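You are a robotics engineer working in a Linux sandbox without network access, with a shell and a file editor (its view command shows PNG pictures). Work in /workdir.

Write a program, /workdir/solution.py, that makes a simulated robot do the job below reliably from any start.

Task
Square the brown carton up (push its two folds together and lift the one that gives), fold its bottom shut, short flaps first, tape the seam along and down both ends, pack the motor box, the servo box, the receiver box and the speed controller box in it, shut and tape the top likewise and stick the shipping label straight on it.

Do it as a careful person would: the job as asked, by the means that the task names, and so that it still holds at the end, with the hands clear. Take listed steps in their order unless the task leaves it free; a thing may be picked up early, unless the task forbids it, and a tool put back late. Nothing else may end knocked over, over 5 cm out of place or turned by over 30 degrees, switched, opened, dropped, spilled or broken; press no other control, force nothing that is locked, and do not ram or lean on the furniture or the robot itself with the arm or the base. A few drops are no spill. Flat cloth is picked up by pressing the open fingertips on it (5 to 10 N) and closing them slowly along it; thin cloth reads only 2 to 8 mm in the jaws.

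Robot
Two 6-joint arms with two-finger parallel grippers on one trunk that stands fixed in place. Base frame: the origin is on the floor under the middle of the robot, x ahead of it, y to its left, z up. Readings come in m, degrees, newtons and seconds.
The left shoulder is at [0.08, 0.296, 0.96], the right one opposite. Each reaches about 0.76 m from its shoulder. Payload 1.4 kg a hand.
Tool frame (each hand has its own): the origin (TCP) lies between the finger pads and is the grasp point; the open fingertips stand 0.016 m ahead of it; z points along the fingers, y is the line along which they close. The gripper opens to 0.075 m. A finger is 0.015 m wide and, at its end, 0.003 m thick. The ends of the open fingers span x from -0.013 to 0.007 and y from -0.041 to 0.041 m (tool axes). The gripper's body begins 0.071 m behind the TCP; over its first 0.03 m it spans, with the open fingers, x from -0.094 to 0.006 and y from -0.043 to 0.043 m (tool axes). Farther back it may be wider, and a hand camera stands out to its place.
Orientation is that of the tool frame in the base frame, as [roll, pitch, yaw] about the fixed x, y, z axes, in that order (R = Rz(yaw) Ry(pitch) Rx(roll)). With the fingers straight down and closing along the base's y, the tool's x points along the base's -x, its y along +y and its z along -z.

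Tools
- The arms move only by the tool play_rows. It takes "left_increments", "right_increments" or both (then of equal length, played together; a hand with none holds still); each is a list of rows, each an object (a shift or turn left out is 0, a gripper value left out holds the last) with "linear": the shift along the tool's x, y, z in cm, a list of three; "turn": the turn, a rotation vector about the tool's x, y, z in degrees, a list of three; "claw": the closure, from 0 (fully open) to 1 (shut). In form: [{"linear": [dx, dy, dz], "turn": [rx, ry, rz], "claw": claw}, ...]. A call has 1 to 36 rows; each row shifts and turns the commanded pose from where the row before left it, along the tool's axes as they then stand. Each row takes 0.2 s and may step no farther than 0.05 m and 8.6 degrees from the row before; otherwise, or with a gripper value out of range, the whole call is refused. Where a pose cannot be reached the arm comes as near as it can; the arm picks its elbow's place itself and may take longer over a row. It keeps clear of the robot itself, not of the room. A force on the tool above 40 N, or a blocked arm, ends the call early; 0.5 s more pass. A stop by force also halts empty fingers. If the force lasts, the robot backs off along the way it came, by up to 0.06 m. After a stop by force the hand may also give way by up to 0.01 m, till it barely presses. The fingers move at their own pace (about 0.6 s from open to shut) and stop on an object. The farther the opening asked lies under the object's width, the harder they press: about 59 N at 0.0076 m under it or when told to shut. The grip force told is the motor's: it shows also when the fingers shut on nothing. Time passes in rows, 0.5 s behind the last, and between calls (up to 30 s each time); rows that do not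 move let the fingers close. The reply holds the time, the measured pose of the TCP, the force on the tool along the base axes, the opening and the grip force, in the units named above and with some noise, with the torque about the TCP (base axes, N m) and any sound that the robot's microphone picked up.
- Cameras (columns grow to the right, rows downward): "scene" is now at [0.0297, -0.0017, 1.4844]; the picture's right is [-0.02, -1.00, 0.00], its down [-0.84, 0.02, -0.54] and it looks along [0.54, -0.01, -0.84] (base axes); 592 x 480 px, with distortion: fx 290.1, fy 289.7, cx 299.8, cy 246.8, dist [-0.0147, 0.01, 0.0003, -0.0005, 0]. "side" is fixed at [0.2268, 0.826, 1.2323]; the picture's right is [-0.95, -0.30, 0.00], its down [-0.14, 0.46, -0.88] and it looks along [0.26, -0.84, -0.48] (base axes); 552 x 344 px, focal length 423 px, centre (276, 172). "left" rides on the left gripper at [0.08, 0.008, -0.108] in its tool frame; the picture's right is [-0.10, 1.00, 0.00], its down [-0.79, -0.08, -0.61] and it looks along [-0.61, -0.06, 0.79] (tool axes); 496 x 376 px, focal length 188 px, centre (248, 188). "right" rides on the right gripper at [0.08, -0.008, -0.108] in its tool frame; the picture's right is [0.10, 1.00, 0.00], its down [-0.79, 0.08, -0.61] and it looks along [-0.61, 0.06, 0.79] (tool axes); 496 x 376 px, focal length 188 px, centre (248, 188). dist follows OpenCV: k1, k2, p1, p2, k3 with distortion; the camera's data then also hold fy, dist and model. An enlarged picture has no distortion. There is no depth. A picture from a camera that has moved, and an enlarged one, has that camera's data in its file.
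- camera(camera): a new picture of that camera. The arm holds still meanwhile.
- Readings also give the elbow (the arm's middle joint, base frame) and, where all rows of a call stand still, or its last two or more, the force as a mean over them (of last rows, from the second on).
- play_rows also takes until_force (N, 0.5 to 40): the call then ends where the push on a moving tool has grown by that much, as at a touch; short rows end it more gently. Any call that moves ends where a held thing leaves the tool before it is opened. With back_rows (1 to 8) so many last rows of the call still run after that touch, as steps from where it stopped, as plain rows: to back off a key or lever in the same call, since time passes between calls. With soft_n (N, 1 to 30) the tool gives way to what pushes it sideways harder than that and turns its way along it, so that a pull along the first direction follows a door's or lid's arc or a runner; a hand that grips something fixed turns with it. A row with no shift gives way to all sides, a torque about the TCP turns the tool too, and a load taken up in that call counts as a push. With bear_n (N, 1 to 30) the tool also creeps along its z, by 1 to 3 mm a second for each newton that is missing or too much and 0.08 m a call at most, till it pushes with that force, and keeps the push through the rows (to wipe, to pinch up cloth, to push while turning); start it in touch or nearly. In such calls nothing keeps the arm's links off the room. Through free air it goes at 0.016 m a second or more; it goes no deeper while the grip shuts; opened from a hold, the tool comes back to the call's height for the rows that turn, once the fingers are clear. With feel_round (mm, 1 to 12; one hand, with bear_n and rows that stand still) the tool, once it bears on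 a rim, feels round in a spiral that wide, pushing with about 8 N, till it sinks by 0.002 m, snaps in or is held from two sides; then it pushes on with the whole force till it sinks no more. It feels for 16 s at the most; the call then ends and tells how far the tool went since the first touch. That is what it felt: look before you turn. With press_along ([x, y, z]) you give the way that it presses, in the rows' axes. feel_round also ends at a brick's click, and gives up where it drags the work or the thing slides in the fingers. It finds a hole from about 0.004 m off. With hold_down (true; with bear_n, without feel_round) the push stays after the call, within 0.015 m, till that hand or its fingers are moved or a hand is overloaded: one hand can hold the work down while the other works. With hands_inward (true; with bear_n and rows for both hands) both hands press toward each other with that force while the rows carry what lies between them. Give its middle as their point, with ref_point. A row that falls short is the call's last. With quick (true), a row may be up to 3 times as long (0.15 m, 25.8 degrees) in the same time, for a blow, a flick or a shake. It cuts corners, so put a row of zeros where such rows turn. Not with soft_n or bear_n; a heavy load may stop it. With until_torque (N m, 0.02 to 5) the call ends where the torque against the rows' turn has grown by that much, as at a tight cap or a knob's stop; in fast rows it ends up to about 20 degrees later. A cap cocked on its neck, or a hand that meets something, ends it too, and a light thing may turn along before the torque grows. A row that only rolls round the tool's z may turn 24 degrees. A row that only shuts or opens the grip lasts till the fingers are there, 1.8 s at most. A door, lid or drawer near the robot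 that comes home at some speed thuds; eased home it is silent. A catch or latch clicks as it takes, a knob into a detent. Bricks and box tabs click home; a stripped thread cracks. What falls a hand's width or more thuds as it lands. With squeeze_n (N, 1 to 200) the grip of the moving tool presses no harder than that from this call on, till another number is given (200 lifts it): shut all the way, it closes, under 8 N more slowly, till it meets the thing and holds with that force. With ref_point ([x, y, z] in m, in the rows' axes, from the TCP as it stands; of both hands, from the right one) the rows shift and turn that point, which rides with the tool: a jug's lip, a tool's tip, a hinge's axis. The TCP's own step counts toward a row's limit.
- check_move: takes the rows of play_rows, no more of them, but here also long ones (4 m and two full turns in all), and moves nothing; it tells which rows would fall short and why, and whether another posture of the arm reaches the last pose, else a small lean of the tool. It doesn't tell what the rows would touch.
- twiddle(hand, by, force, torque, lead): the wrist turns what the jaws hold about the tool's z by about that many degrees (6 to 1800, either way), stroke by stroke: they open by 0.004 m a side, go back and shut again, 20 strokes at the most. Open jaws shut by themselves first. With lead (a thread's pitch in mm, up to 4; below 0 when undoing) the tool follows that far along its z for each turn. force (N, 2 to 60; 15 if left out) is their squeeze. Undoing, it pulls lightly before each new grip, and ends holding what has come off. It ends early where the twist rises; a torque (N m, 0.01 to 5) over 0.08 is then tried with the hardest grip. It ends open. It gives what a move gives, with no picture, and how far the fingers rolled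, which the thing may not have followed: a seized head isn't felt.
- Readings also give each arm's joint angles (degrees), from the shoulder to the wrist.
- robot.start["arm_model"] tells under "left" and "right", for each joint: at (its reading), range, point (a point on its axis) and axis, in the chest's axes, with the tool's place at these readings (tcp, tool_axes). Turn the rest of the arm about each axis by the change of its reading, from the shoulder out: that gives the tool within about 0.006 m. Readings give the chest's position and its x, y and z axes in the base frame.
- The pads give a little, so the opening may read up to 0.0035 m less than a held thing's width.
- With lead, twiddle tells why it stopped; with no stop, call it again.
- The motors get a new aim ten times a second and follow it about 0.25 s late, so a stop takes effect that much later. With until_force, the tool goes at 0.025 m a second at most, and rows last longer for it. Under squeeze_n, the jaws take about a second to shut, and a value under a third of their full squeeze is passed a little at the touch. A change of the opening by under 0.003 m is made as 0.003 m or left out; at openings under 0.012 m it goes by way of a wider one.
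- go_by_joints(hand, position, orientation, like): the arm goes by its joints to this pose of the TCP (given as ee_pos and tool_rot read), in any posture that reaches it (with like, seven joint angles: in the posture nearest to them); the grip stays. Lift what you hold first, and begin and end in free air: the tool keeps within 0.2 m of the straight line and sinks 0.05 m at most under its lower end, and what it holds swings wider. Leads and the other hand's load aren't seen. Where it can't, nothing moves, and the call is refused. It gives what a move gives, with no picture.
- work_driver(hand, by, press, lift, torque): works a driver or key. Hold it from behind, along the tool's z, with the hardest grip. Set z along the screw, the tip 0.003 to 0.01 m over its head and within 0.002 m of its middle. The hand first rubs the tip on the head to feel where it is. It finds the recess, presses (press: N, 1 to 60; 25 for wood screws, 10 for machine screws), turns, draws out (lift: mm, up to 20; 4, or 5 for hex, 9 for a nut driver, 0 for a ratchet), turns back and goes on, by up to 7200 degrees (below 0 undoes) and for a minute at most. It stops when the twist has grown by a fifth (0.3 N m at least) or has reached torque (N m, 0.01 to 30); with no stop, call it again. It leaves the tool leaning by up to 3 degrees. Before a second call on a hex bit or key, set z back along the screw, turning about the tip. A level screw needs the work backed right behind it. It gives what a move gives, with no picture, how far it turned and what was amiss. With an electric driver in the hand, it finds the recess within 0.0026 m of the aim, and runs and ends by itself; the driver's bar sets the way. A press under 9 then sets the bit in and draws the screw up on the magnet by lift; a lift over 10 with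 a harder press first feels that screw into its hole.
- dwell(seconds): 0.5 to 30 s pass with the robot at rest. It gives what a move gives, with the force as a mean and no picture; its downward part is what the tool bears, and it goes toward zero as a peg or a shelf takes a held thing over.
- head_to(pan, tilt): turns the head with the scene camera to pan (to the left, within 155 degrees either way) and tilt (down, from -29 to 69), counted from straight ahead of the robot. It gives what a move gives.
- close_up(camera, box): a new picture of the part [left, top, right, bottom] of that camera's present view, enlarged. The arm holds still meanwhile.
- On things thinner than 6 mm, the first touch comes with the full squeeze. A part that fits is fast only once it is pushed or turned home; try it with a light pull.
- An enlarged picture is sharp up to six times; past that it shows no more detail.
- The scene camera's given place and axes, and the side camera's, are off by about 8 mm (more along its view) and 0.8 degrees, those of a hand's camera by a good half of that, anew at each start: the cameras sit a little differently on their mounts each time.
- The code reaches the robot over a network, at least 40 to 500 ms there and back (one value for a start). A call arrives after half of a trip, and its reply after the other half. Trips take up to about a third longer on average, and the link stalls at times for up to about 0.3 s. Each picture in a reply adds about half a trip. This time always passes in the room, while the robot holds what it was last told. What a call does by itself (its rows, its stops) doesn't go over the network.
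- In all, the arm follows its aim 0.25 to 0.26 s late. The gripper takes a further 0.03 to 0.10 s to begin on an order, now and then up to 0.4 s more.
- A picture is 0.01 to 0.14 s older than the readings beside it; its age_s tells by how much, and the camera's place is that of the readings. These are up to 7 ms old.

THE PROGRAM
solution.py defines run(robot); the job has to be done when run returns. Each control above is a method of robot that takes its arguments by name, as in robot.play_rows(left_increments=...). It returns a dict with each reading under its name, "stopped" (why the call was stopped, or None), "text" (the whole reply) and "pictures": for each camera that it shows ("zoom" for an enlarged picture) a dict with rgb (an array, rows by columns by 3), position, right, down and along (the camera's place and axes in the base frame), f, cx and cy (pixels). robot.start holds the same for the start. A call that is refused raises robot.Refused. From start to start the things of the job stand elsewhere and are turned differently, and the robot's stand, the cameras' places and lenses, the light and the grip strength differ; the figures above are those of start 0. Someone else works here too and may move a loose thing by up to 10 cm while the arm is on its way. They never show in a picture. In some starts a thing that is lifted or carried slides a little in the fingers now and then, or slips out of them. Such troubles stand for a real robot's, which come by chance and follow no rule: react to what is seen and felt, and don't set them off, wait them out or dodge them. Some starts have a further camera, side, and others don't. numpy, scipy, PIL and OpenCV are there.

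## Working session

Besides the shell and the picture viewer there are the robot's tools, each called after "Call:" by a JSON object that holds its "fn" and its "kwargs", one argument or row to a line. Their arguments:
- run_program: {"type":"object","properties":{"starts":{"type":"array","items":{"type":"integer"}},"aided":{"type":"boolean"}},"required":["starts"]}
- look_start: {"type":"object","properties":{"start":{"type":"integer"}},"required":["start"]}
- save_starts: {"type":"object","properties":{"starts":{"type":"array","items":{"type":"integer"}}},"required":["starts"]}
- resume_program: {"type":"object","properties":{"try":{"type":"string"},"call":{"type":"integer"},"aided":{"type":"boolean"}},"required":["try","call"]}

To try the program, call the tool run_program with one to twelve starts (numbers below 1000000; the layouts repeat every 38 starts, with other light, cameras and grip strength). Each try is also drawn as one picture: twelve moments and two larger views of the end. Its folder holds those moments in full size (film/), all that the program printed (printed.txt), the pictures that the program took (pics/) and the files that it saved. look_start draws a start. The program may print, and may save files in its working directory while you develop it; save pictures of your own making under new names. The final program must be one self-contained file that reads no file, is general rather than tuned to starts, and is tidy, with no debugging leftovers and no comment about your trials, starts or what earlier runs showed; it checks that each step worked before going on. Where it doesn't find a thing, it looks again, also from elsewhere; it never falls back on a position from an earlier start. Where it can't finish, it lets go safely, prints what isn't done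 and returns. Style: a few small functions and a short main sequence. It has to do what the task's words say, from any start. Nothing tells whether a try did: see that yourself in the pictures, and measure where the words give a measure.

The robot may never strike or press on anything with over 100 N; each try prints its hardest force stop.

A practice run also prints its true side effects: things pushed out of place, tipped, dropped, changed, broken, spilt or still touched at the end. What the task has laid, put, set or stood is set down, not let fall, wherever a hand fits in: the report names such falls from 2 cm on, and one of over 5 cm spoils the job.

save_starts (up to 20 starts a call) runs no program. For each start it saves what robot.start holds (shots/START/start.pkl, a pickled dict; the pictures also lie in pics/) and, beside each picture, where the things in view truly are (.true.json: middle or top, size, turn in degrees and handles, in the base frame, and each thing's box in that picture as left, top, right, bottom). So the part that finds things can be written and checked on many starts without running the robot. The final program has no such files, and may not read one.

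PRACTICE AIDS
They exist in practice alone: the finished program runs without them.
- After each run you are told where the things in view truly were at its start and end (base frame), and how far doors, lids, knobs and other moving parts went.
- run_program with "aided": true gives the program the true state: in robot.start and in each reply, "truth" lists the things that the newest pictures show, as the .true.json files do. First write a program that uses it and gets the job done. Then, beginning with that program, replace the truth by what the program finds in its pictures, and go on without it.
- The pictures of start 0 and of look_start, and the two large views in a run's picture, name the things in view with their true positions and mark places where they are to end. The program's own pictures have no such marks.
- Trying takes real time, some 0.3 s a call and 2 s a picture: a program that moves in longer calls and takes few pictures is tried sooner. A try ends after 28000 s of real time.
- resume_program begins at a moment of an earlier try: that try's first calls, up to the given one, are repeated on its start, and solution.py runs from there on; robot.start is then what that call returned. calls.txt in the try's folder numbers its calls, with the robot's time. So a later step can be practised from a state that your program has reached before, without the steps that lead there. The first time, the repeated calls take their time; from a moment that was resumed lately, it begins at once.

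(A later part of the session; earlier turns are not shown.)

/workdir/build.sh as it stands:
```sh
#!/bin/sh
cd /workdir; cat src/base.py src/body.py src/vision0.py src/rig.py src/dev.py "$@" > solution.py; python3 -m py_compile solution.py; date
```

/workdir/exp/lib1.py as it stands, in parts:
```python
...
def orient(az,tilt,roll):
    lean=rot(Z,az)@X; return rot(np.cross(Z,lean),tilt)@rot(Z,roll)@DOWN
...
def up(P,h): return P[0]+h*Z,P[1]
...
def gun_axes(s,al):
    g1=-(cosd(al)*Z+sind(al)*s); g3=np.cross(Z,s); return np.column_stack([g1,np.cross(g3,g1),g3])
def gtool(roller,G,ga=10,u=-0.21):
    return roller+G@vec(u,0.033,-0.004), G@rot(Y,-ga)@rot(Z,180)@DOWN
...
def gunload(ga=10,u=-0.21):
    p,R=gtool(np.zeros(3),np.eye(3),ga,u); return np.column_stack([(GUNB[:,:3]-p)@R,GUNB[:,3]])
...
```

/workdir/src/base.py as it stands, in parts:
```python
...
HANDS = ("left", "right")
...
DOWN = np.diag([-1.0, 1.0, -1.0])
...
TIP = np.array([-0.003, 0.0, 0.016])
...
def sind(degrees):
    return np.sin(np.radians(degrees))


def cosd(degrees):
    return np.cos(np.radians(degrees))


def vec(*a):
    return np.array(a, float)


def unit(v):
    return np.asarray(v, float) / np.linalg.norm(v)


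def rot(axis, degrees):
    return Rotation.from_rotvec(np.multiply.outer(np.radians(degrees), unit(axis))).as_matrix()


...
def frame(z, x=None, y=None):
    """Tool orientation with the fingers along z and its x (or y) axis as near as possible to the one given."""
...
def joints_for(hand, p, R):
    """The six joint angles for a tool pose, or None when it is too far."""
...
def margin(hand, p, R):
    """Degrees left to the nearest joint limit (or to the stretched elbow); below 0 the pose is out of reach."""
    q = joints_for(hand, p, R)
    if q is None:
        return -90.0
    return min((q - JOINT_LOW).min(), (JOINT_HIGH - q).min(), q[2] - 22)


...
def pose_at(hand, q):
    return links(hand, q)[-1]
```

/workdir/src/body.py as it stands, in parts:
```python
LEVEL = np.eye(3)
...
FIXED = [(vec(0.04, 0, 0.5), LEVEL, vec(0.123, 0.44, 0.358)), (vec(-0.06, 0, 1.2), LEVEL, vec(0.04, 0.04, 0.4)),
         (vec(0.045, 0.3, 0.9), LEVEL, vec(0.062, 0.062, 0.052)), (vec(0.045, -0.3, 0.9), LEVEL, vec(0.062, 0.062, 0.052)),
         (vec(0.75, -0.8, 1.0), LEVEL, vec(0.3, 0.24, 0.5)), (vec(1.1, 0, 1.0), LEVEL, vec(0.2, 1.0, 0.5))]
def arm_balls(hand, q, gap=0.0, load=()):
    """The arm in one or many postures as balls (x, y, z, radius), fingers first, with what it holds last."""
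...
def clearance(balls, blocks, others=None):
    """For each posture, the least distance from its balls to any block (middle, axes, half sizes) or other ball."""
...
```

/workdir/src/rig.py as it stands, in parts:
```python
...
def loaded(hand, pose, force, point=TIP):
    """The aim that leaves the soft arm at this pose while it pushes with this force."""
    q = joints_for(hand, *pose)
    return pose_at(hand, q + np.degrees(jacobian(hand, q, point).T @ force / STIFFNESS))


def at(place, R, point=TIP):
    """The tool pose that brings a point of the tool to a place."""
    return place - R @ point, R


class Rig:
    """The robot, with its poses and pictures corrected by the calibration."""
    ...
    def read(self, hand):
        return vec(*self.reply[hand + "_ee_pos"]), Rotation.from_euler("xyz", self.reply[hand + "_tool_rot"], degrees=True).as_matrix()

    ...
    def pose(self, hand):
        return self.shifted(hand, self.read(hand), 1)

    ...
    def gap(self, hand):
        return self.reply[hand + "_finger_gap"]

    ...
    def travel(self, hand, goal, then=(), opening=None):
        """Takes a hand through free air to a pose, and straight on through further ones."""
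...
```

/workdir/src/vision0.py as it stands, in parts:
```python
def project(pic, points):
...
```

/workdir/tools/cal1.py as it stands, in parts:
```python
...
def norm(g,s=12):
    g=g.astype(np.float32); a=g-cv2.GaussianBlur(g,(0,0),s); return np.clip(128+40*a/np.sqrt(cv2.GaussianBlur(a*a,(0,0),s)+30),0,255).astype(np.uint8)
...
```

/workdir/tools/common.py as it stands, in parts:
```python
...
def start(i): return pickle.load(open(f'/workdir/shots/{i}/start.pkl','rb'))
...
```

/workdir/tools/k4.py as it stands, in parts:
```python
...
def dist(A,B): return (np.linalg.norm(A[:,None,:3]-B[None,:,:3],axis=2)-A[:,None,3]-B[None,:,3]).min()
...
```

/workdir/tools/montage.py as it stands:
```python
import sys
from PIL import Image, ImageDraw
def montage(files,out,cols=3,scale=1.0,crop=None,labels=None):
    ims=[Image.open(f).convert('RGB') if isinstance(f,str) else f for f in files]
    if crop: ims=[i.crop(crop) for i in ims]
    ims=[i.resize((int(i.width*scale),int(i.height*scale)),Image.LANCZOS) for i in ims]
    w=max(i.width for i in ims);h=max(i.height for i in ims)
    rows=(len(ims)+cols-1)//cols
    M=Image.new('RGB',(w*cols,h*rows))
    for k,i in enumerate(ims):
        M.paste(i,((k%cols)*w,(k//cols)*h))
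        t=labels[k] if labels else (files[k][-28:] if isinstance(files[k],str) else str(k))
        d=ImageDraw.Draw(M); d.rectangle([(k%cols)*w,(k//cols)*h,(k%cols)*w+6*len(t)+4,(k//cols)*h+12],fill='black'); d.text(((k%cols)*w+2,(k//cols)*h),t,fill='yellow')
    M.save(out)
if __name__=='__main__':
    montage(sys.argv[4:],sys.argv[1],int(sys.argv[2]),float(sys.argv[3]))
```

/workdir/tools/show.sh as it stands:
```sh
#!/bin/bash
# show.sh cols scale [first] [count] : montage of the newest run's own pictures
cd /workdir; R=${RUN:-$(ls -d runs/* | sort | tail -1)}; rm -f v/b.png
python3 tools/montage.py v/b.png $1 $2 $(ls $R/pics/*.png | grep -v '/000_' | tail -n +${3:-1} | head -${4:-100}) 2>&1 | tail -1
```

View /workdir/v/b.png

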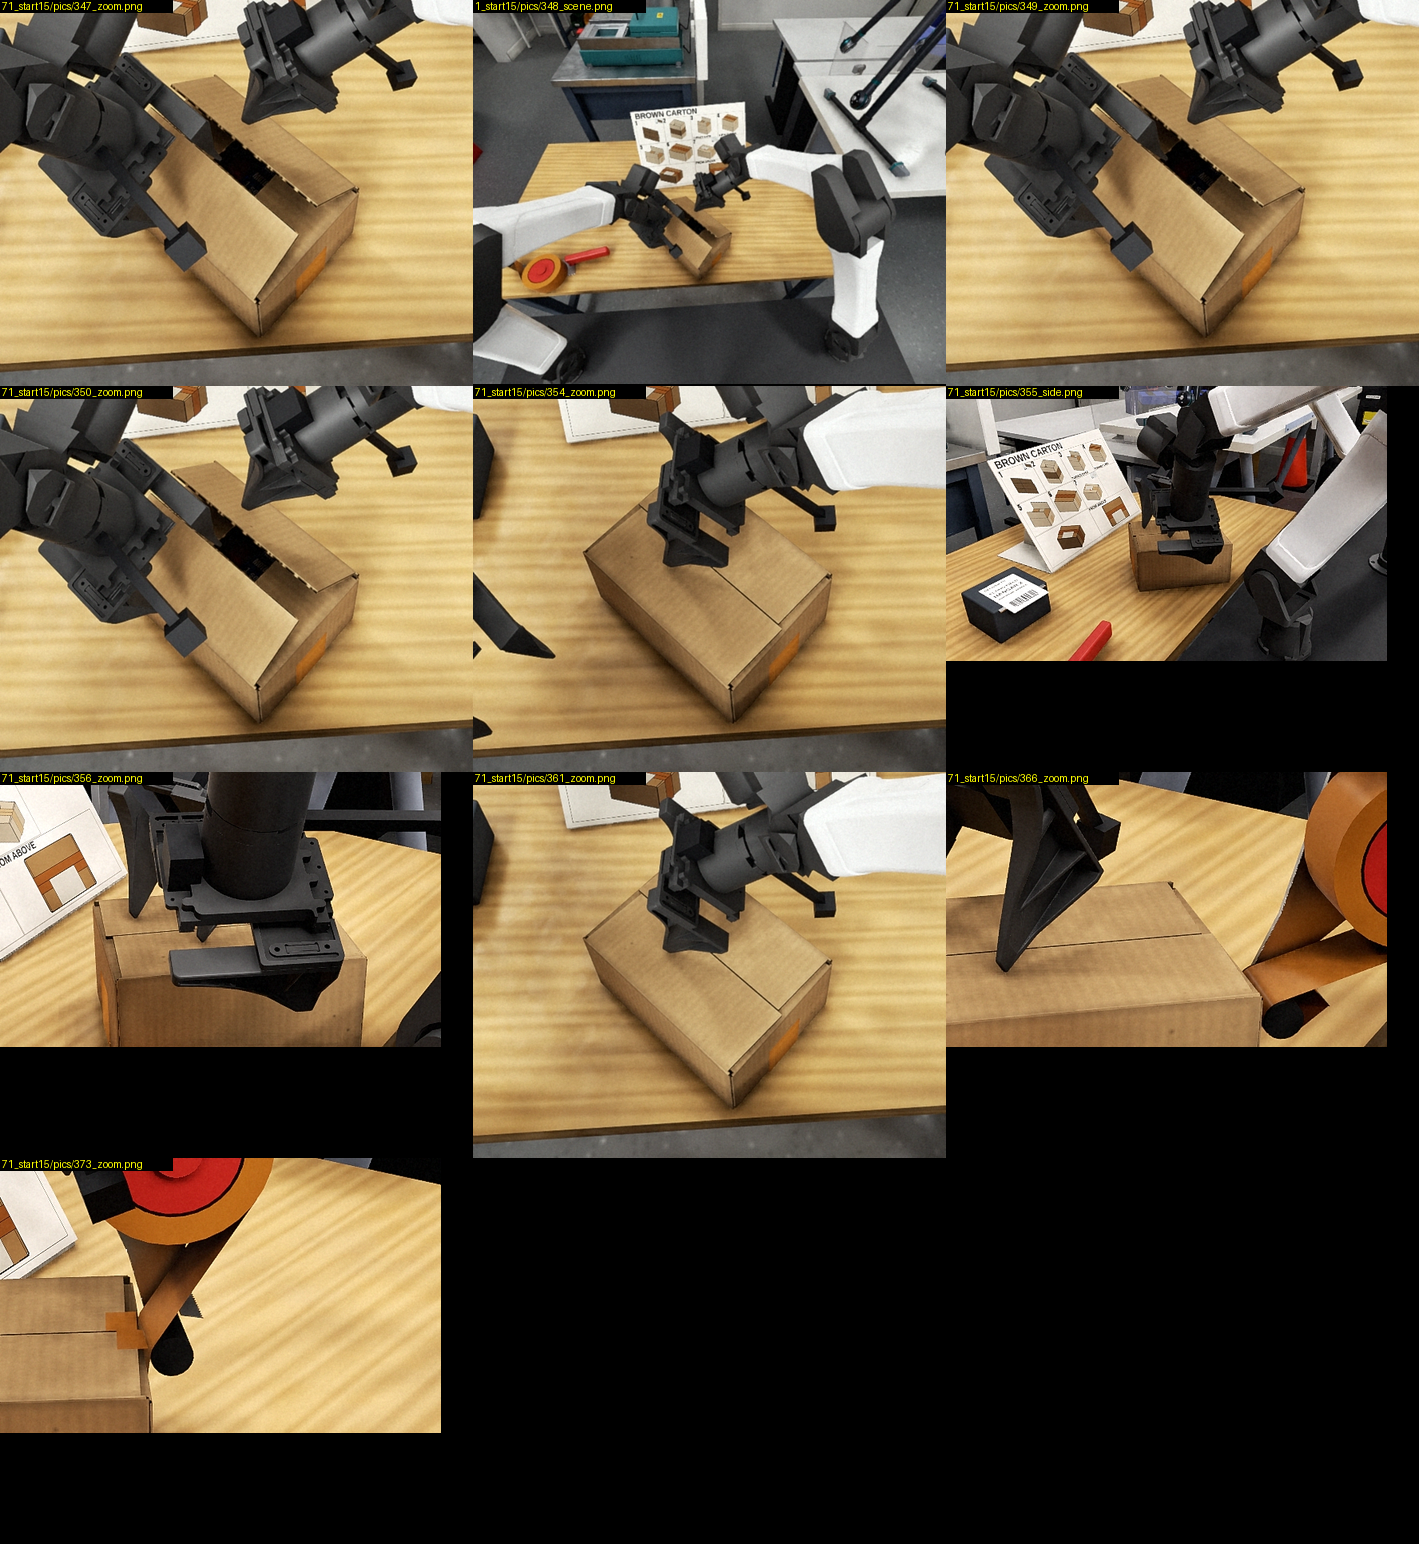

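```bash
cd /workdir && cat > tools/k17.py <<'E'
exec(open('/workdir/tools/common.py').read())
import itertools
exec(open('/workdir/exp/lib1.py').read())
def Rh(s,az,tilt,flip):
    lean=rot(Z,az)@s; return frame(-Z*cosd(tilt)-sind(tilt)*lean,x=lean*flip)
for z in (0.899,0.825):
  for cx,cy in ((0.39,0.05),(0.45,0.05)):
    for yaw in (40,47,55):
      for a0,d1 in ((-8,-0.06),(-16,-0.06)):
        SEQ=[(-0.14,-0.04,-8),(-0.118,0.022,a0),(-0.095,0.022,a0),(d1,0.0,a0)]
        s=rot(Z,yaw)@X; T=vec(cx,cy,z)
        P=[gtool(T+d*s+dz*Z,gun_axes(s,al)) for d,dz,al in SEQ]; ml=min(margin('left',*p) for p in P)
        BL=arm_balls('left',np.array([joints_for('left',*p) for p in P]),0.02,gunload()).reshape(-1,4)
        L=[]
        for az,tilt,flip,d in itertools.product(range(-180,180,10),range(0,71,10),(1,-1),(0.055,0.07)):
            if abs(cosd(az))<0.45: continue
            H=at(T+d*s+0.005*Z,Rh(s,az,tilt,flip)); m=min(margin('right',*H),margin('right',*up(H,0.08)),margin('right',*loaded('right',H,-15*Z)) if margin('right',*H)>0 else -1)
            if m<3: continue
            B=arm_balls('right',joints_for('right',*H),0.075)
            k=clearance(B,FIXED,BL)[0]; k2=clearance(B[:,14:],[(T-0.05*Z,rot(Z,yaw),vec(.109,.079,.05))])[0]
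            L.append((round(min(m/10,k/0.02,k2/0.005),2),az,tilt,flip,d,round(m),round(1000*k),round(1000*k2)))
        L.sort(); print(z,cx,yaw,a0,round(ml),L[:-4:-1])
E
python3 tools/k17.py | sed 's/np.float64//g'
```

```text
0.899 0.39 40 -8 43 [((2.25), -120, 70, 1, 0.07, 26, 45, 30), ((1.9), -130, 70, 1, 0.07, 35, 38, 21), ((1.82), -120, 60, 1, 0.055, 35, 36, 41)]
0.899 0.39 40 -16 43 [((1.97), -120, 70, 1, 0.07, 26, 39, 30), ((1.71), -120, 70, 1, 0.055, 26, 34, 30), ((1.59), -130, 70, 1, 0.07, 35, 32, 21)]
0.899 0.39 47 -8 49 [((1.2), -120, 70, 1, 0.055, 22, 24, 30), ((0.93), -130, 70, 1, 0.055, 29, 19, 21), ((0.91), -120, 70, 1, 0.07, 22, 18, 30)]
0.899 0.39 47 -16 49 [((0.83), -120, 70, 1, 0.055, 22, 17, 30), ((0.82), -120, 50, -1, 0.055, 10, 17, 4), ((0.66), -120, 70, 1, 0.07, 22, 13, 30)]
0.899 0.39 55 -8 46 [((-0.2), -130, 70, 1, 0.055, 23, -4, 21), ((-0.26), -130, 70, 1, 0.07, 24, -5, 21), ((-0.29), -120, 60, -1, 0.055, 17, -5, -1)]
0.899 0.39 55 -16 43 [((-0.38), -120, 60, -1, 0.055, 17, -8, -1), ((-0.4), -120, 70, 1, 0.055, 19, -8, 30), ((-0.5), -120, 60, -1, 0.07, 14, -10, -1)]
0.899 0.45 40 -8 47 [((1.66), -120, 70, 1, 0.055, 24, 33, 30), ((1.43), -120, 70, 1, 0.07, 23, 29, 30), ((1.21), -130, 70, 1, 0.055, 32, 24, 21)]
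0.899 0.45 40 -16 47 [((1.38), -120, 70, 1, 0.055, 24, 28, 30), ((1.3), -120, 70, 1, 0.07, 23, 26, 30), ((1.07), -130, 70, 1, 0.055, 32, 21, 21)]
0.899 0.45 47 -8 53 [((0.12), -130, 70, 1, 0.07, 27, 2, 21), ((0.1), -130, 70, 1, 0.055, 26, 2, 21), ((-0.23), -130, 60, 1, 0.055, 22, -5, 25)]
0.899 0.45 47 -16 53 [((-0.16), -130, 70, 1, 0.055, 26, -3, 21), ((-0.27), -130, 70, 1, 0.07, 27, -5, 21), ((-0.51), -140, 70, 1, 0.055, 35, -10, 2)]
0.899 0.45 55 -8 55 [((-0.98), -130, 70, 1, 0.055, 20, -20, 21), ((-1.49), -130, 70, 1, 0.07, 8, -30, 21), ((-1.62), -140, 70, 1, 0.055, 29, -32, 2)]
0.899 0.45 55 -16 52 [((-1.45), -130, 70, 1, 0.055, 20, -29, 21), ((-1.57), -130, 70, 1, 0.07, 8, -31, 21), ((-1.71), -140, 70, 1, 0.055, 29, -34, 2)]
0.825 0.39 40 -8 31 [((2.34), -120, 70, 1, 0.07, 26, 47, 30), ((1.95), -120, 60, 1, 0.055, 35, 39, 41), ((1.95), -130, 70, 1, 0.07, 35, 39, 21)]
0.825 0.39 40 -16 31 [((1.74), -130, 70, 1, 0.07, 35, 35, 21), ((1.71), -120, 70, 1, 0.055, 26, 34, 30), ((1.7), -130, 60, 1, 0.055, 42, 34, 25)]
0.825 0.39 47 -8 36 [((1.3), -120, 70, 1, 0.055, 22, 26, 30), ((1.15), -120, 70, 1, 0.07, 22, 23, 30), ((1.03), -130, 70, 1, 0.055, 29, 21, 21)]
0.825 0.39 47 -16 37 [((0.81), -130, 70, 1, 0.055, 29, 16, 21), ((0.74), -130, 60, 1, 0.055, 37, 15, 25), ((0.41), -130, 70, 1, 0.07, 29, 8, 21)]
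0.825 0.39 55 -8 41 [((-0.18), -120, 70, 1, 0.055, 19, -4, 30), ((-0.2), -130, 70, 1, 0.055, 23, -4, 21), ((-0.36), -130, 40, -1, 0.055, 6, -7, 19)]
0.825 0.39 55 -16 43 [((-0.46), -140, 50, 1, 0.07, 48, -9, 13), ((-0.5), -140, 70, 1, 0.07, 32, -10, 2), ((-0.5), -140, 40, 1, 0.055, 40, -10, 34)]
0.825 0.45 40 -8 35 [((1.71), -120, 70, 1, 0.055, 24, 34, 30), ((1.63), -120, 70, 1, 0.07, 24, 33, 30), ((1.37), -130, 70, 1, 0.055, 32, 27, 21)]
0.825 0.45 40 -16 35 [((1.28), -120, 70, 1, 0.055, 24, 26, 30), ((1.2), -130, 70, 1, 0.055, 32, 24, 21), ((1.12), -120, 70, 1, 0.07, 24, 22, 30)]
0.825 0.45 47 -8 42 [((0.57), -120, 70, 1, 0.055, 20, 11, 30), ((0.44), -130, 70, 1, 0.055, 26, 9, 21), ((0.41), -120, 50, -1, 0.055, 13, 8, 4)]
0.825 0.45 47 -16 42 [((0.33), -120, 50, -1, 0.055, 13, 7, 4), ((0.21), -120, 70, 1, 0.055, 20, 4, 30), ((0.08), -120, 70, 1, 0.07, 15, 2, 30)]
0.825 0.45 55 -8 48 [((-0.62), -130, 50, -1, 0.055, 10, -10, -3), ((-0.71), -130, 70, 1, 0.055, 22, -14, 21), ((-0.85), -130, 70, 1, 0.07, 22, -17, 21)]
0.825 0.45 55 -16 49 [((-0.97), -130, 50, -1, 0.055, 10, -19, -3), ((-1.13), -130, 50, -1, 0.07, 9, -23, -3), ((-1.27), -170, 40, 1, 0.055, 42, -25, 29)]
```

```bash
cd /workdir && cat > tools/k18.py <<'E'
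exec(open('/workdir/tools/common.py').read())
import itertools
exec(open('/workdir/exp/lib1.py').read())
def Rh(s,az,tilt):
    lean=rot(Z,az)@s; return frame(-Z*cosd(tilt)-sind(tilt)*lean,x=lean)
p,R=gtool(np.zeros(3),np.eye(3)); RO=-p@R
def both(h,P,F,pt=TIP):
    return [P,loaded(h,P,F,pt)] if margin(h,*P)>-5 else [P]
def balls(h,Ps,gap,load=()): return arm_balls(h,np.array([joints_for(h,*p) for p in Ps]),gap,load)
def ev(z,cx,cy,yaw):
    s=rot(Z,yaw)@X; n=np.cross(s,Z); T=vec(cx,cy,z)
    G=lambda d,dz,al,F=0*Z: both('left',gtool(T+d*s+dz*Z,gun_axes(s,al)),F,RO)
    P1=G(-0.14,-0.04,-8)+G(-0.116,-0.04,-8,6*s)+G(-0.116,0,-8,6*s)+G(-0.118,0.022,-8)+G(-0.095,0.012,-6,-8*Z)+G(-0.05,0.012,-4,-8*Z)
    P3=G(0.06,0.012,25,-8*Z)+G(0.10,0.012,35,-8*Z)+G(0.135,0.016,50)+G(0.135,-0.008,60)+G(0.118,-0.008,60,-6*s)+G(0.118,-0.06,60,-6*s)+G(0.118,-0.06,35,-6*s)+G(0.16,-0.06,35)
    ml=min(margin('left',*p) for p in P1+P3)
    if ml<0: return ml,
    B1=balls('left',P1,0.02,gunload()); B3=balls('left',P3,0.02,gunload()); kf=min(clearance(B1,FIXED).min(),clearance(B3,FIXED).min())
    H=both('right',at(T+0.055*s+0.005*Z,Rh(s,-125,62)),-15*Z); mh=min(margin('right',*p) for p in H)
    kh=clearance(balls('right',H,0.075),FIXED,B1.reshape(-1,4)).min()
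    lam=30; Rc=frame(-Z*cosd(lam)+s*sind(lam),x=n); inner=vec(-0.003,0.039*np.sign(Rc[:,1]@s),0.016)
    C=both('right',at(T+(-0.1086+0.0765*cosd(lam)-0.004)*s,Rc,inner),-10*Z+4*s,inner); C+=[(C[0][0]-0.02*s+0.03*Z,Rc)]; mc=min(margin('right',*p) for p in C)
    BC=balls('right',C,0.075); kc=clearance(BC,[],B3.reshape(-1,4)).min(); kcf=clearance(BC,FIXED).min()
    return [round(v) for v in (ml,1000*kf,mh,1000*kh,mc,1000*kc,1000*kcf)]
if __name__=='__main__':
  for cx in (0.39,0.41,0.435):
    for cy in (0.0,0.04,0.08):
        for yaw in (30,35,40,45):
            print(cx,cy,yaw,ev(0.899,cx,cy,yaw),ev(0.825,cx,cy,yaw))
E
python3 tools/k18.py | sed 's/np.float64//g'
```

```text
0.39 0.0 30 [15, 46, 40, -3, 47, 69, 74] [15, -13, 40, -4, 38, 68, 34]
0.39 0.0 35 [18, 50, 36, -2, 45, 68, 76] [18, -2, 36, -3, 36, 67, 35]
0.39 0.0 40 [21, 56, 33, 0, 38, 67, 79] [21, 10, 33, -1, 33, 66, 37]
0.39 0.0 45 [24, 63, 30, 0, 32, 65, 83] [24, 24, 30, 0, 32, 65, 41]
0.39 0.04 30 [11, 46, 43, -4, 55, 71, 74] [11, -13, 43, -5, 47, 70, 34]
0.39 0.04 35 [14, 50, 39, -3, 49, 69, 76] [14, -2, 39, -4, 44, 69, 35]
0.39 0.04 40 [17, 56, 36, -2, 42, 68, 79] [17, 10, 36, -3, 41, 68, 38]
0.39 0.04 45 [19, 63, 33, 0, 36, 67, 83] [19, 24, 33, -1, 36, 67, 41]
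0.39 0.08 30 [8, 46, 46, -4, 56, 73, 74] [8, -13, 46, -5, 57, 73, 34]
0.39 0.08 35 [10, 50, 42, -4, 52, 72, 76] [10, -2, 42, -5, 52, 71, 35]
0.39 0.08 40 [12, 56, 38, -3, 46, 70, 80] [12, 10, 38, -4, 46, 70, 38]
0.39 0.08 45 [15, 63, 35, -1, 39, 69, 84] [15, 24, 35, -3, 39, 68, 42]
0.41 0.0 30 [9, 54, 39, -3, 49, 69, 89] [15, 6, 39, -4, 41, 69, 52]
0.41 0.0 35 [18, 60, 35, -1, 43, 68, 92] [18, 18, 35, -3, 38, 67, 54]
0.41 0.0 40 [21, 67, 32, 0, 36, 67, 95] [21, 30, 32, -1, 36, 66, 56]
0.41 0.0 45 [24, 77, 30, -4, 29, 65, 99] [24, 44, 30, 1, 29, 65, 60]
0.41 0.04 30 [0, 54, 42, -4, 53, 71, 90] [11, 6, 42, -5, 49, 70, 53]
0.41 0.04 35 [14, 60, 38, -3, 46, 69, 92] [14, 18, 38, -4, 46, 69, 54]
0.41 0.04 40 [17, 67, 35, -1, 40, 68, 95] [17, 30, 35, -3, 40, 68, 56]
0.41 0.04 45 [20, 77, 32, 1, 33, 67, 100] [20, 44, 32, -1, 33, 67, 60]
0.41 0.08 30 (-90.0,) [8, 6, 45, -5, 56, 73, 53]
0.41 0.08 35 [10, 60, 41, -3, 49, 72, 92] [10, 18, 41, -5, 49, 71, 54]
0.41 0.08 40 [13, 67, 38, -2, 43, 70, 95] [13, 30, 38, -4, 43, 69, 57]
0.41 0.08 45 [16, 77, 34, -1, 37, 69, 100] [16, 44, 34, -3, 37, 68, 61]
0.435 0.0 30 (-90.0,) (-90.0,)
0.435 0.0 35 [13, 75, 34, -1, 39, 68, 112] [18, 43, 34, -2, 39, 67, 77]
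0.435 0.0 40 [22, 85, 32, 1, 33, 67, 114] [22, 55, 32, -1, 33, 66, 80]
0.435 0.0 45 [25, 95, 29, -6, 26, 65, 117] [25, 59, 29, -4, 26, 65, 84]
0.435 0.04 30 (-90.0,) (-90.0,)
0.435 0.04 35 [6, 75, 37, -2, 43, 69, 112] [14, 43, 37, -4, 43, 69, 78]
0.435 0.04 40 [17, 85, 34, -1, 37, 68, 114] [17, 55, 34, -2, 37, 68, 80]
0.435 0.04 45 [20, 95, 31, 1, 30, 67, 117] [20, 59, 31, -1, 30, 66, 84]
0.435 0.08 30 (-90.0,) (-90.0,)
0.435 0.08 35 (-90.0,) [11, 43, 40, -5, 47, 71, 78]
0.435 0.08 40 [13, 85, 36, -2, 40, 70, 114] [13, 55, 36, -4, 40, 69, 81]
0.435 0.08 45 [16, 95, 33, 0, 34, 68, 117] [16, 59, 33, -2, 34, 68, 85]
```

```bash
cd /workdir && python3 - <<'E'
s=open('tools/k18.py').read()
s=s.replace("kh=clearance(balls('right',H,0.075),FIXED,B1.reshape(-1,4)).min()","kh=clearance(balls('right',H,0.075),FIXED,balls('left',P1,0.02).reshape(-1,4)).min(); kg=clearance(balls('right',H[:1],0.075),[],B1[-2]).min()")
s=s.replace("mh,1000*kh,","mh,1000*kh,1000*kg,").replace("(0.39,0.41,0.435)","(0.405,0.435)").replace("(30,35,40,45)","(35,40,45)")
open('tools/k18.py','w').write(s)
E
python3 tools/k18.py | sed 's/np.float64//g'
```

```text
0.405 0.0 35 [18, 57, 35, 39, 22, 43, 68, 88] [18, 13, 35, 44, 22, 37, 67, 49]
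0.405 0.0 40 [21, 64, 32, 29, 22, 36, 67, 91] [21, 25, 32, 38, 22, 35, 66, 51]
0.405 0.0 45 [24, 73, 30, 17, 22, 30, 65, 95] [24, 39, 30, 32, 22, 30, 65, 55]
0.405 0.04 35 [14, 57, 38, 47, 22, 47, 69, 88] [14, 13, 38, 49, 22, 45, 69, 49]
0.405 0.04 40 [17, 64, 35, 36, 22, 40, 68, 91] [17, 25, 35, 42, 22, 40, 68, 52]
0.405 0.04 45 [20, 73, 32, 23, 22, 34, 67, 95] [20, 39, 32, 33, 22, 34, 67, 56]
0.405 0.08 35 [10, 57, 41, 55, 22, 50, 72, 88] [10, 13, 41, 55, 22, 50, 71, 50]
0.405 0.08 40 [13, 64, 38, 43, 22, 44, 70, 91] [13, 25, 38, 47, 22, 44, 69, 52]
0.405 0.08 45 [15, 73, 34, 28, 22, 37, 69, 96] [15, 39, 34, 37, 22, 37, 68, 56]
0.435 0.0 35 [13, 75, 34, 34, 22, 39, 68, 112] [18, 43, 34, 41, 22, 39, 67, 77]
0.435 0.0 40 [22, 85, 32, 21, 22, 33, 67, 114] [22, 55, 32, 32, 22, 33, 66, 80]
0.435 0.0 45 [25, 95, 29, 7, 22, 26, 65, 117] [25, 59, 29, 25, 22, 26, 65, 84]
0.435 0.04 35 [6, 75, 37, 42, 22, 43, 69, 112] [14, 43, 37, 46, 22, 43, 69, 78]
0.435 0.04 40 [17, 85, 34, 27, 22, 37, 68, 114] [17, 55, 34, 36, 22, 37, 68, 80]
0.435 0.04 45 [20, 95, 31, 12, 22, 30, 67, 117] [20, 59, 31, 27, 22, 30, 66, 84]
0.435 0.08 35 (-90.0,) [11, 43, 40, 53, 22, 47, 71, 78]
0.435 0.08 40 [13, 85, 36, 35, 22, 40, 70, 114] [13, 55, 36, 42, 22, 40, 69, 81]
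0.435 0.08 45 [16, 95, 33, 19, 22, 34, 68, 117] [16, 59, 33, 31, 22, 34, 68, 85]
```

```bash
cd /workdir && tail -32 runs/017_start6/solution.py; RUN=runs/017_start6 tools/show.sh 4 0.75 1 16; cat runs/017_start6/calls.txt | tail -3; cat start0/pics/000_left.json; ls -la --time-style=full-iso runs/016_start15/film.png runs/017_start6/film.png runs/017_start15/film.png runs/017_start15/solution.py
```

```text
    b.path('carry',**{h:[P(h,*s,-sq) for s in steps] for h in HANDS},step=0.015,ang=5)
    b.path('free',**{h:[P(h,*steps[-1],0.01),P(h,*steps[-1],0.05)] for h in HANDS},step=0.01,quiet=True)
def turn_steps(c0,c1,yaw,h0,h1):
    out=[]
    for t in range(0,91,10):
        c=c0+(c1-c0)*t/90; c[2]=0.72+h0*cosd(t)+h1*sind(t)+0.012; out.append((c,yaw,t))
    return out+[(vec(*c1[:2],0.72+h1-0.002),yaw,90)]
def run(robot):
    b=B(robot); rng=np.random.default_rng(1); data=[]
    def shot(cam,box=None):
        r=robot.close_up(camera=cam,box=box) if box else robot.camera(camera=cam)
        pic=r['pictures']['zoom' if box else cam]
        data.append(dict(cam=cam,zoom=bool(box),pic={k:v for k,v in pic.items()},read={k:v for k,v in b.r.items() if k not in('pictures','truth','text')},truth=r.get('truth')))
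    home={h:(vec(0.30,0.45*SIDE[h],0.95),DOWN) for h in HANDS}
    b.path('park',**{h:[home[h]] for h in HANDS},claw=0)
    shot('scene')
    for box in ([90,170,310,390],[260,170,480,390],[190,110,380,280]): shot('scene',box)
    for h in HANDS:
        q0=joints_for(h,*b.cmd[h]); n=0
        while n<20:
            p=vec(rng.uniform(0.25,0.5),SIDE[h]*rng.uniform(-0.1,0.35),rng.uniform(0.84,1.02))
            R=rot(Y,-rng.uniform(-15,65))@rot(X,rng.uniform(-65,65))@rot(Z,rng.uniform(-120,120))@DOWN
            if margin(h,p,R)<8: continue
            cam=p+R@vec(0.08,0,-0.108); look=R@vec(-0.61,0,0.79)
            if look@unit(vec(0.5,0.0,0.74)-cam)<0.85: continue
            q1=joints_for(h,p,R); way=[pose_at(h,q0+(q1-q0)*t) for t in np.linspace(0,1,9)[1:]]
            Bs=np.vstack([arm_balls(h,*w,0.075) for w in way])
            if (Bs[:,2]-Bs[:,3]).min()<0.81 or (Bs[:,0]+Bs[:,3]).max()>0.62 or clearance(Bs,[(vec(0,0,0.5),np.eye(3),vec(0.17,0.45,0.38)),(vec(0,0,1),np.eye(3),vec(0.06,0.08,0.6))])<0.02: continue
            b.path('p',**{h:way},quiet=True,step=0.04,ang=8); q0=q1; n+=1
            shot(h)
        b.path('home',**{h:[pose_at(h,q0+(joints_for(h,*home[h])-q0)*t) for t in np.linspace(0,1,9)[1:]]},quiet=True)
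    pickle.dump(data,open('cal.pkl','wb'))
85 159.9 s play_rows
86 160.1 s camera
87 163.9 s play_rows
{"position": [0.2419, 0.2394, 1.121], "right": [0.1002, 0.995, 0.0037], "down": [0.7844, -0.0813, 0.6149], "along": [0.6121, -0.0586, -0.7886], "f": 188.3, "cx": 248.0, "cy": 188.0, "age_s": 0.098}-rw-r--r-- 1 agent agent 1549784 1970-01-01 00:00:00.000000000 +0000 runs/016_start15/film.png
-rw-r--r-- 1 agent agent 1521720 1970-01-01 00:00:00.000000000 +0000 runs/017_start15/film.png
-rw-r--r-- 1 agent agent   13980 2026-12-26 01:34:58.871628066 +0000 runs/017_start15/solution.py
-rw-r--r-- 1 agent agent 1537663 1970-01-01 00:00:00.000000000 +0000 runs/017_start6/film.png
```

View /workdir/v/b.png

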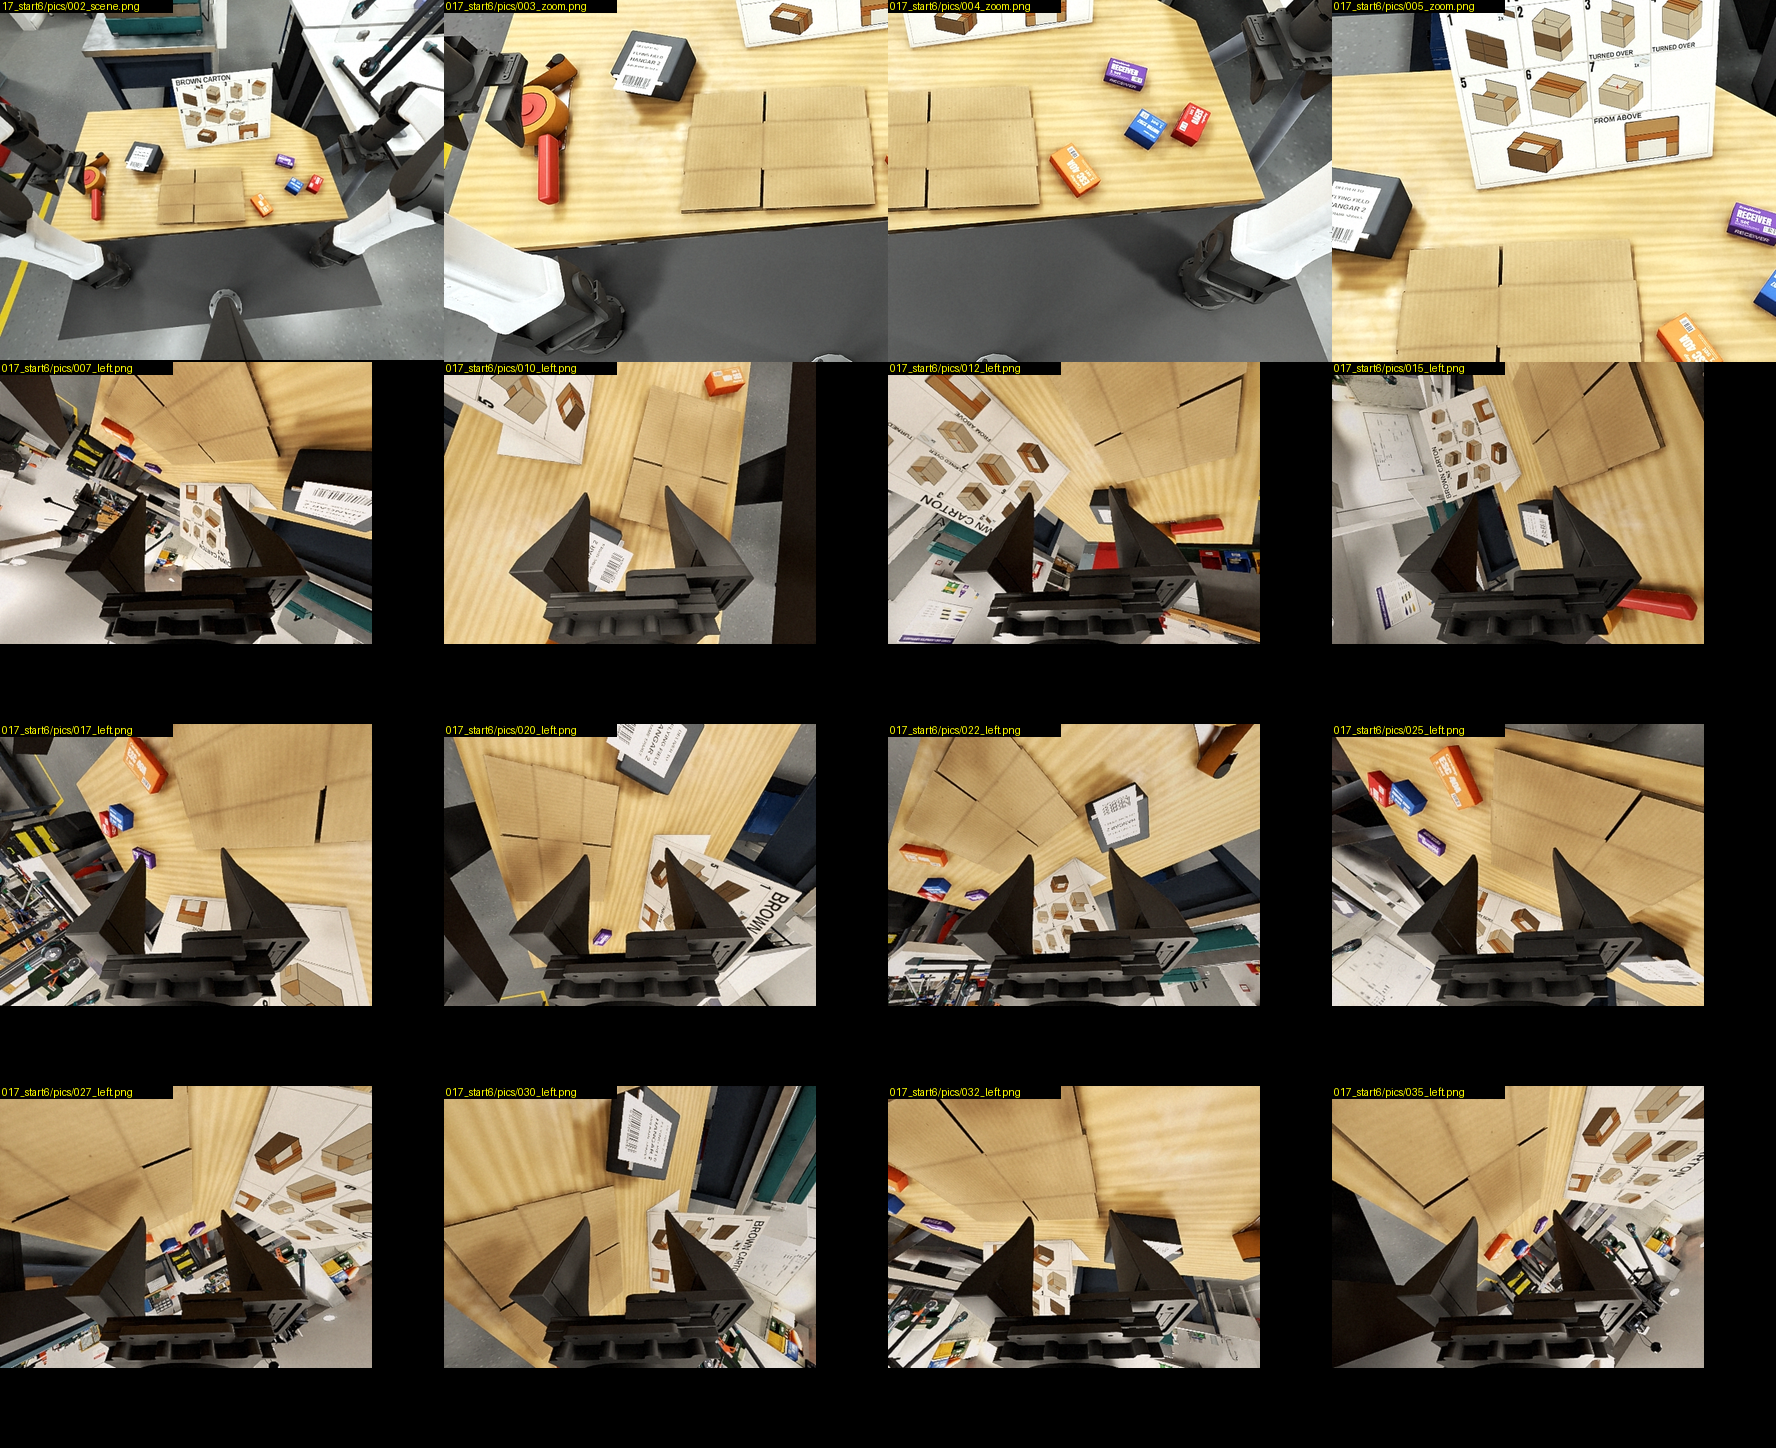

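```bash
cd /workdir && cat > tools/k19.py <<'E'
exec(open('/workdir/tools/common.py').read())
exec(open('/workdir/exp/lib1.py').read())
rng=np.random.default_rng(0); CAM=vec(0.03,0,1.484); h='left'
cams=[start(i)['pictures']['scene']['position'] for i in range(38)]; print(np.min(cams,0),np.max(cams,0))
OB=FIXED+[(vec(0.6,0.1,0.38),LEVEL,vec(0.45,0.8,0.385)),(vec(0.6,0.5,0.4),LEVEL,vec(0.28,0.3,0.4)),(vec(0.8,0.05,0.85),LEVEL,vec(0.18,0.4,0.13))]
def tipsof(q):
    p,R=pose_at(h,q); return np.array([p+R@vec(-0.002,k*0.039,0.016) for k in (-1,1)])
def obs(q,x):
    P=tipsof(q+x[:6]); Rc=Rotation.from_rotvec(x[6:9],degrees=True).as_matrix(); d=(P-CAM-x[9:12]/1000)@Rc; d0=tipsof(q)-CAM
    out=[]
    for a,b in zip(d,d0):
        u=unit(np.cross(b,Y)); v=unit(np.cross(b,u)); out+=[a@u*1000,a@v*1000]
    return np.array(out)
def J(f,n=12): return np.column_stack([(f(0.01*e)-f(0*e))/0.01 for e in np.eye(n)])
C=[]
while len(C)<1500:
    p=vec(rng.uniform(0.28,0.56),rng.uniform(-0.22,0.2),rng.uniform(0.79,0.97)); R=orient(rng.uniform(-180,180),rng.uniform(0,85),rng.uniform(-180,180))
    if margin(h,p,R)<10: continue
    q=joints_for(h,p,R).round(); p,R=pose_at(h,q); Bs=arm_balls(h,q,0.075)
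    if clearance(Bs,OB)[0]<0.03: continue
    T=tipsof(q); ok=True
    for k,t in enumerate(T):
        r=unit(t-CAM); g=CAM+r*(0.72-CAM[2])/r[2]
        if not(0.40<g[0]<0.62 and -0.28<g[1]<0.17) or abs(r@R[:,2])>0.8: ok=False; break
        rest=np.delete(Bs[0],[k]+list(range(2+6*k,8+6*k)),0)
        for tt in (t,t-0.02*R[:,2]):
            r=unit(tt-CAM); d=rest[:,:3]-CAM; dist=np.linalg.norm(d-np.outer(d@r,r),axis=1)-rest[:,3]
            if dist.min()<0.016: ok=False
    if ok: C.append((q,J(lambda x:obs(q,x))))
JOB=[at(vec(0.4,0.14,0.8),orient(105,45,20)),at(vec(0.4,0.22,0.73),orient(90,40,0)),at(vec(0.45,0.5,0.75),DOWN),at(vec(0.35,0.1,0.75),DOWN),at(vec(0.6,0.3,0.75),orient(180,40,0)),gtool(vec(0.41,0.03,0.85),gun_axes(rot(Z,39)@X,10)),(vec(0.5,0.38,0.795),frame(rot(Z,-40)@vec(1,0,-0.17),y=-Z))]
JJ=[]
for P in JOB:
    q=joints_for(h,*P)
    JJ.append(np.vstack([J(lambda x:obs(q,x))[:2],J(lambda x:1000*tipsof(q+x[:6])[0,2:])]))
JJ=np.vstack(JJ); H=np.diag(1/vec(2,2,2,2,2,2,.5,.5,.5,5,5,5)**2); pick=[]
W=np.linalg.inv(np.kron(np.ones((2,2)),np.eye(2))*0.8**2+np.eye(4)*0.4**2)
cost=lambda H:np.trace(JJ@np.linalg.solve(H,JJ.T))
for it in range(36):
    if len(pick)==12: o=pick.pop(0); H=H-C[o][1].T@W@C[o][1]
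    k=min((i for i in range(len(C)) if all(np.abs(C[i][0]-C[j][0]).max()>15 for j in pick)),key=lambda i:cost(H+C[i][1].T@W@C[i][1])); pick.append(k); H=H+C[k][1].T@W@C[k][1]
print(np.sqrt(np.diag(JJ@np.linalg.solve(H,JJ.T))).reshape(-1,3).round(1),np.sqrt(np.diag(np.linalg.inv(H))).round(2))
Q=[C[k][0] for k in pick]; cur=vec(-20,0,90,80,90,0); out=[]
while Q: Q.sort(key=lambda q:np.abs(q-cur).max()); cur=Q.pop(0); out.append(cur)
for q in out: print(tuple(int(v) for v in q),pose_at(h,q)[0],pose_at(h,q)[1][:,2])
E
python3 tools/k19.py
```

```text
[ 0.013  -0.02    1.4704] [0.0369 0.0222 1.4953]
[[0.4 0.4 1.4]
 [0.6 0.6 1.4]
 [1.1 1.1 1.8]
 [0.5 0.4 1.5]
 [0.9 0.9 2. ]
 [0.6 0.5 1.6]
 [0.9 0.9 1.6]] [0.46 0.25 0.19 0.25 0.16 0.16 0.17 0.2  0.44 2.93 1.95 1.67]
(2, 44, 91, 38, 39, 53) [0.4657 0.1344 0.8656] [ 0.0495 -0.7793 -0.6246]
(15, 57, 70, 75, 54, 14) [0.3781 0.1047 0.8327] [-0.4449 -0.4893 -0.7501]
(35, 34, 65, 72, 68, 1) [0.3607 0.0125 0.9678] [-0.0961 -0.3901 -0.9158]
(2, 47, 91, 54, 17, 7) [0.4086 0.1271 0.8923] [-0.0941 -0.9536 -0.286 ]
(14, -13, 145, -6, 33, -61) [0.3511 0.1053 0.9649] [ 0.2246 -0.9204 -0.3201]
(4, 6, 139, -16, 31, 41) [0.3695 0.1206 0.9456] [ 0.3395 -0.883  -0.3241]
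(-1, 14, 149, -34, 23, 55) [0.3421 0.1377 0.9132] [ 0.3197 -0.9151 -0.2459]
(14, 45, 71, 64, 83, 89) [0.4835 0.1285 0.8595] [-0.0295 -0.1182 -0.9925]
(79, 44, 83, 16, 168, -41) [ 0.3128 -0.1164  0.9662] [ 0.9841  0.0638 -0.166 ]
(75, 65, 62, 9, 157, -47) [ 0.3612 -0.184   0.8725] [ 0.9594 -0.0239 -0.2811]
(59, 58, 109, -67, 143, -106) [ 0.452  -0.0451  0.8623] [ 0.9898 -0.0967 -0.1045]
(71, 21, 139, -8, 163, -81) [0.3157 0.0848 0.922 ] [ 0.9489  0.1816 -0.2581]
```

```bash
cd /workdir && cat > exp/e41.py <<'E'
SHOWN = [(2, 44, 91, 38, 39, 53), (15, 57, 70, 75, 54, 14), (35, 34, 65, 72, 68, 1), (2, 47, 91, 54, 17, 7),
 (14, -13, 145, -6, 33, -61), (4, 6, 139, -16, 31, 41), (-1, 14, 149, -34, 23, 55), (14, 45, 71, 64, 83, 89),
 (79, 44, 83, 16, 168, -41), (75, 65, 62, 9, 157, -47), (59, 58, 109, -67, 143, -106), (71, 21, 139, -8, 163, -81)]
def run(robot):
    b=Rig(robot); D=[]; sp=robot.start['pictures']['scene']
    def shot(tag,cam,P=None,half=None,box=None):
        if P is not None:
            (u,v),k=project(sp,P)[0],half*sp['f']/((P-sp['position'])@sp['along']); box=[int(max(0,u-k)),int(max(0,v-0.81*k)),int(min(592,u+k)),int(min(480,v+0.81*k))]
        r=robot.close_up(camera=cam,box=box) if box else robot.camera(camera=cam)
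        D.append(dict(tag=tag,cam=cam,pic=r['pictures']['zoom' if box else cam],truth=r.get('truth'),read={h:b.read(h) for h in HANDS},gap={h:b.gap(h) for h in HANDS}))
    b.things={'all':[(vec(0.6,0.1,0.38),LEVEL,vec(0.45,0.8,0.385)),(vec(0.6,0.5,0.4),LEVEL,vec(0.28,0.3,0.4)),(vec(0.8,0.05,0.85),LEVEL,vec(0.18,0.4,0.13))]}
    AWAY=vec(-85,0,95,80,90,0)
    for h in HANDS: b.travel(h,pose_at(h,AWAY))
    shot('all','scene'); shot('L','scene',vec(0.5,0.48,0.74),0.27); shot('M','scene',vec(0.47,0.1,0.72),0.33); shot('R','scene',vec(0.48,-0.25,0.72),0.3); shot('card','scene',vec(0.72,0.05,0.8),0.33)
    for h in HANDS:
        for k,q in enumerate(SHOWN):
            b.travel(h,pose_at(h,vec(*q)))
            shot('tip '+h,'scene',b.pose(h)[0],0.11)
            if k==1:
                shot('own '+h,h,box=[168,120,328,240]); shot('view '+h,h)
                r0=b.read(h); b.reply=robot.dwell(seconds=0.5); print('creep',b.read(h)[0]-r0[0])
        b.travel(h,pose_at(h,AWAY))
    pickle.dump(D,open('cal.pkl','wb'))
E
./build.sh exp/e41.py
```

```text
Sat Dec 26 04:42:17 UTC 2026
```

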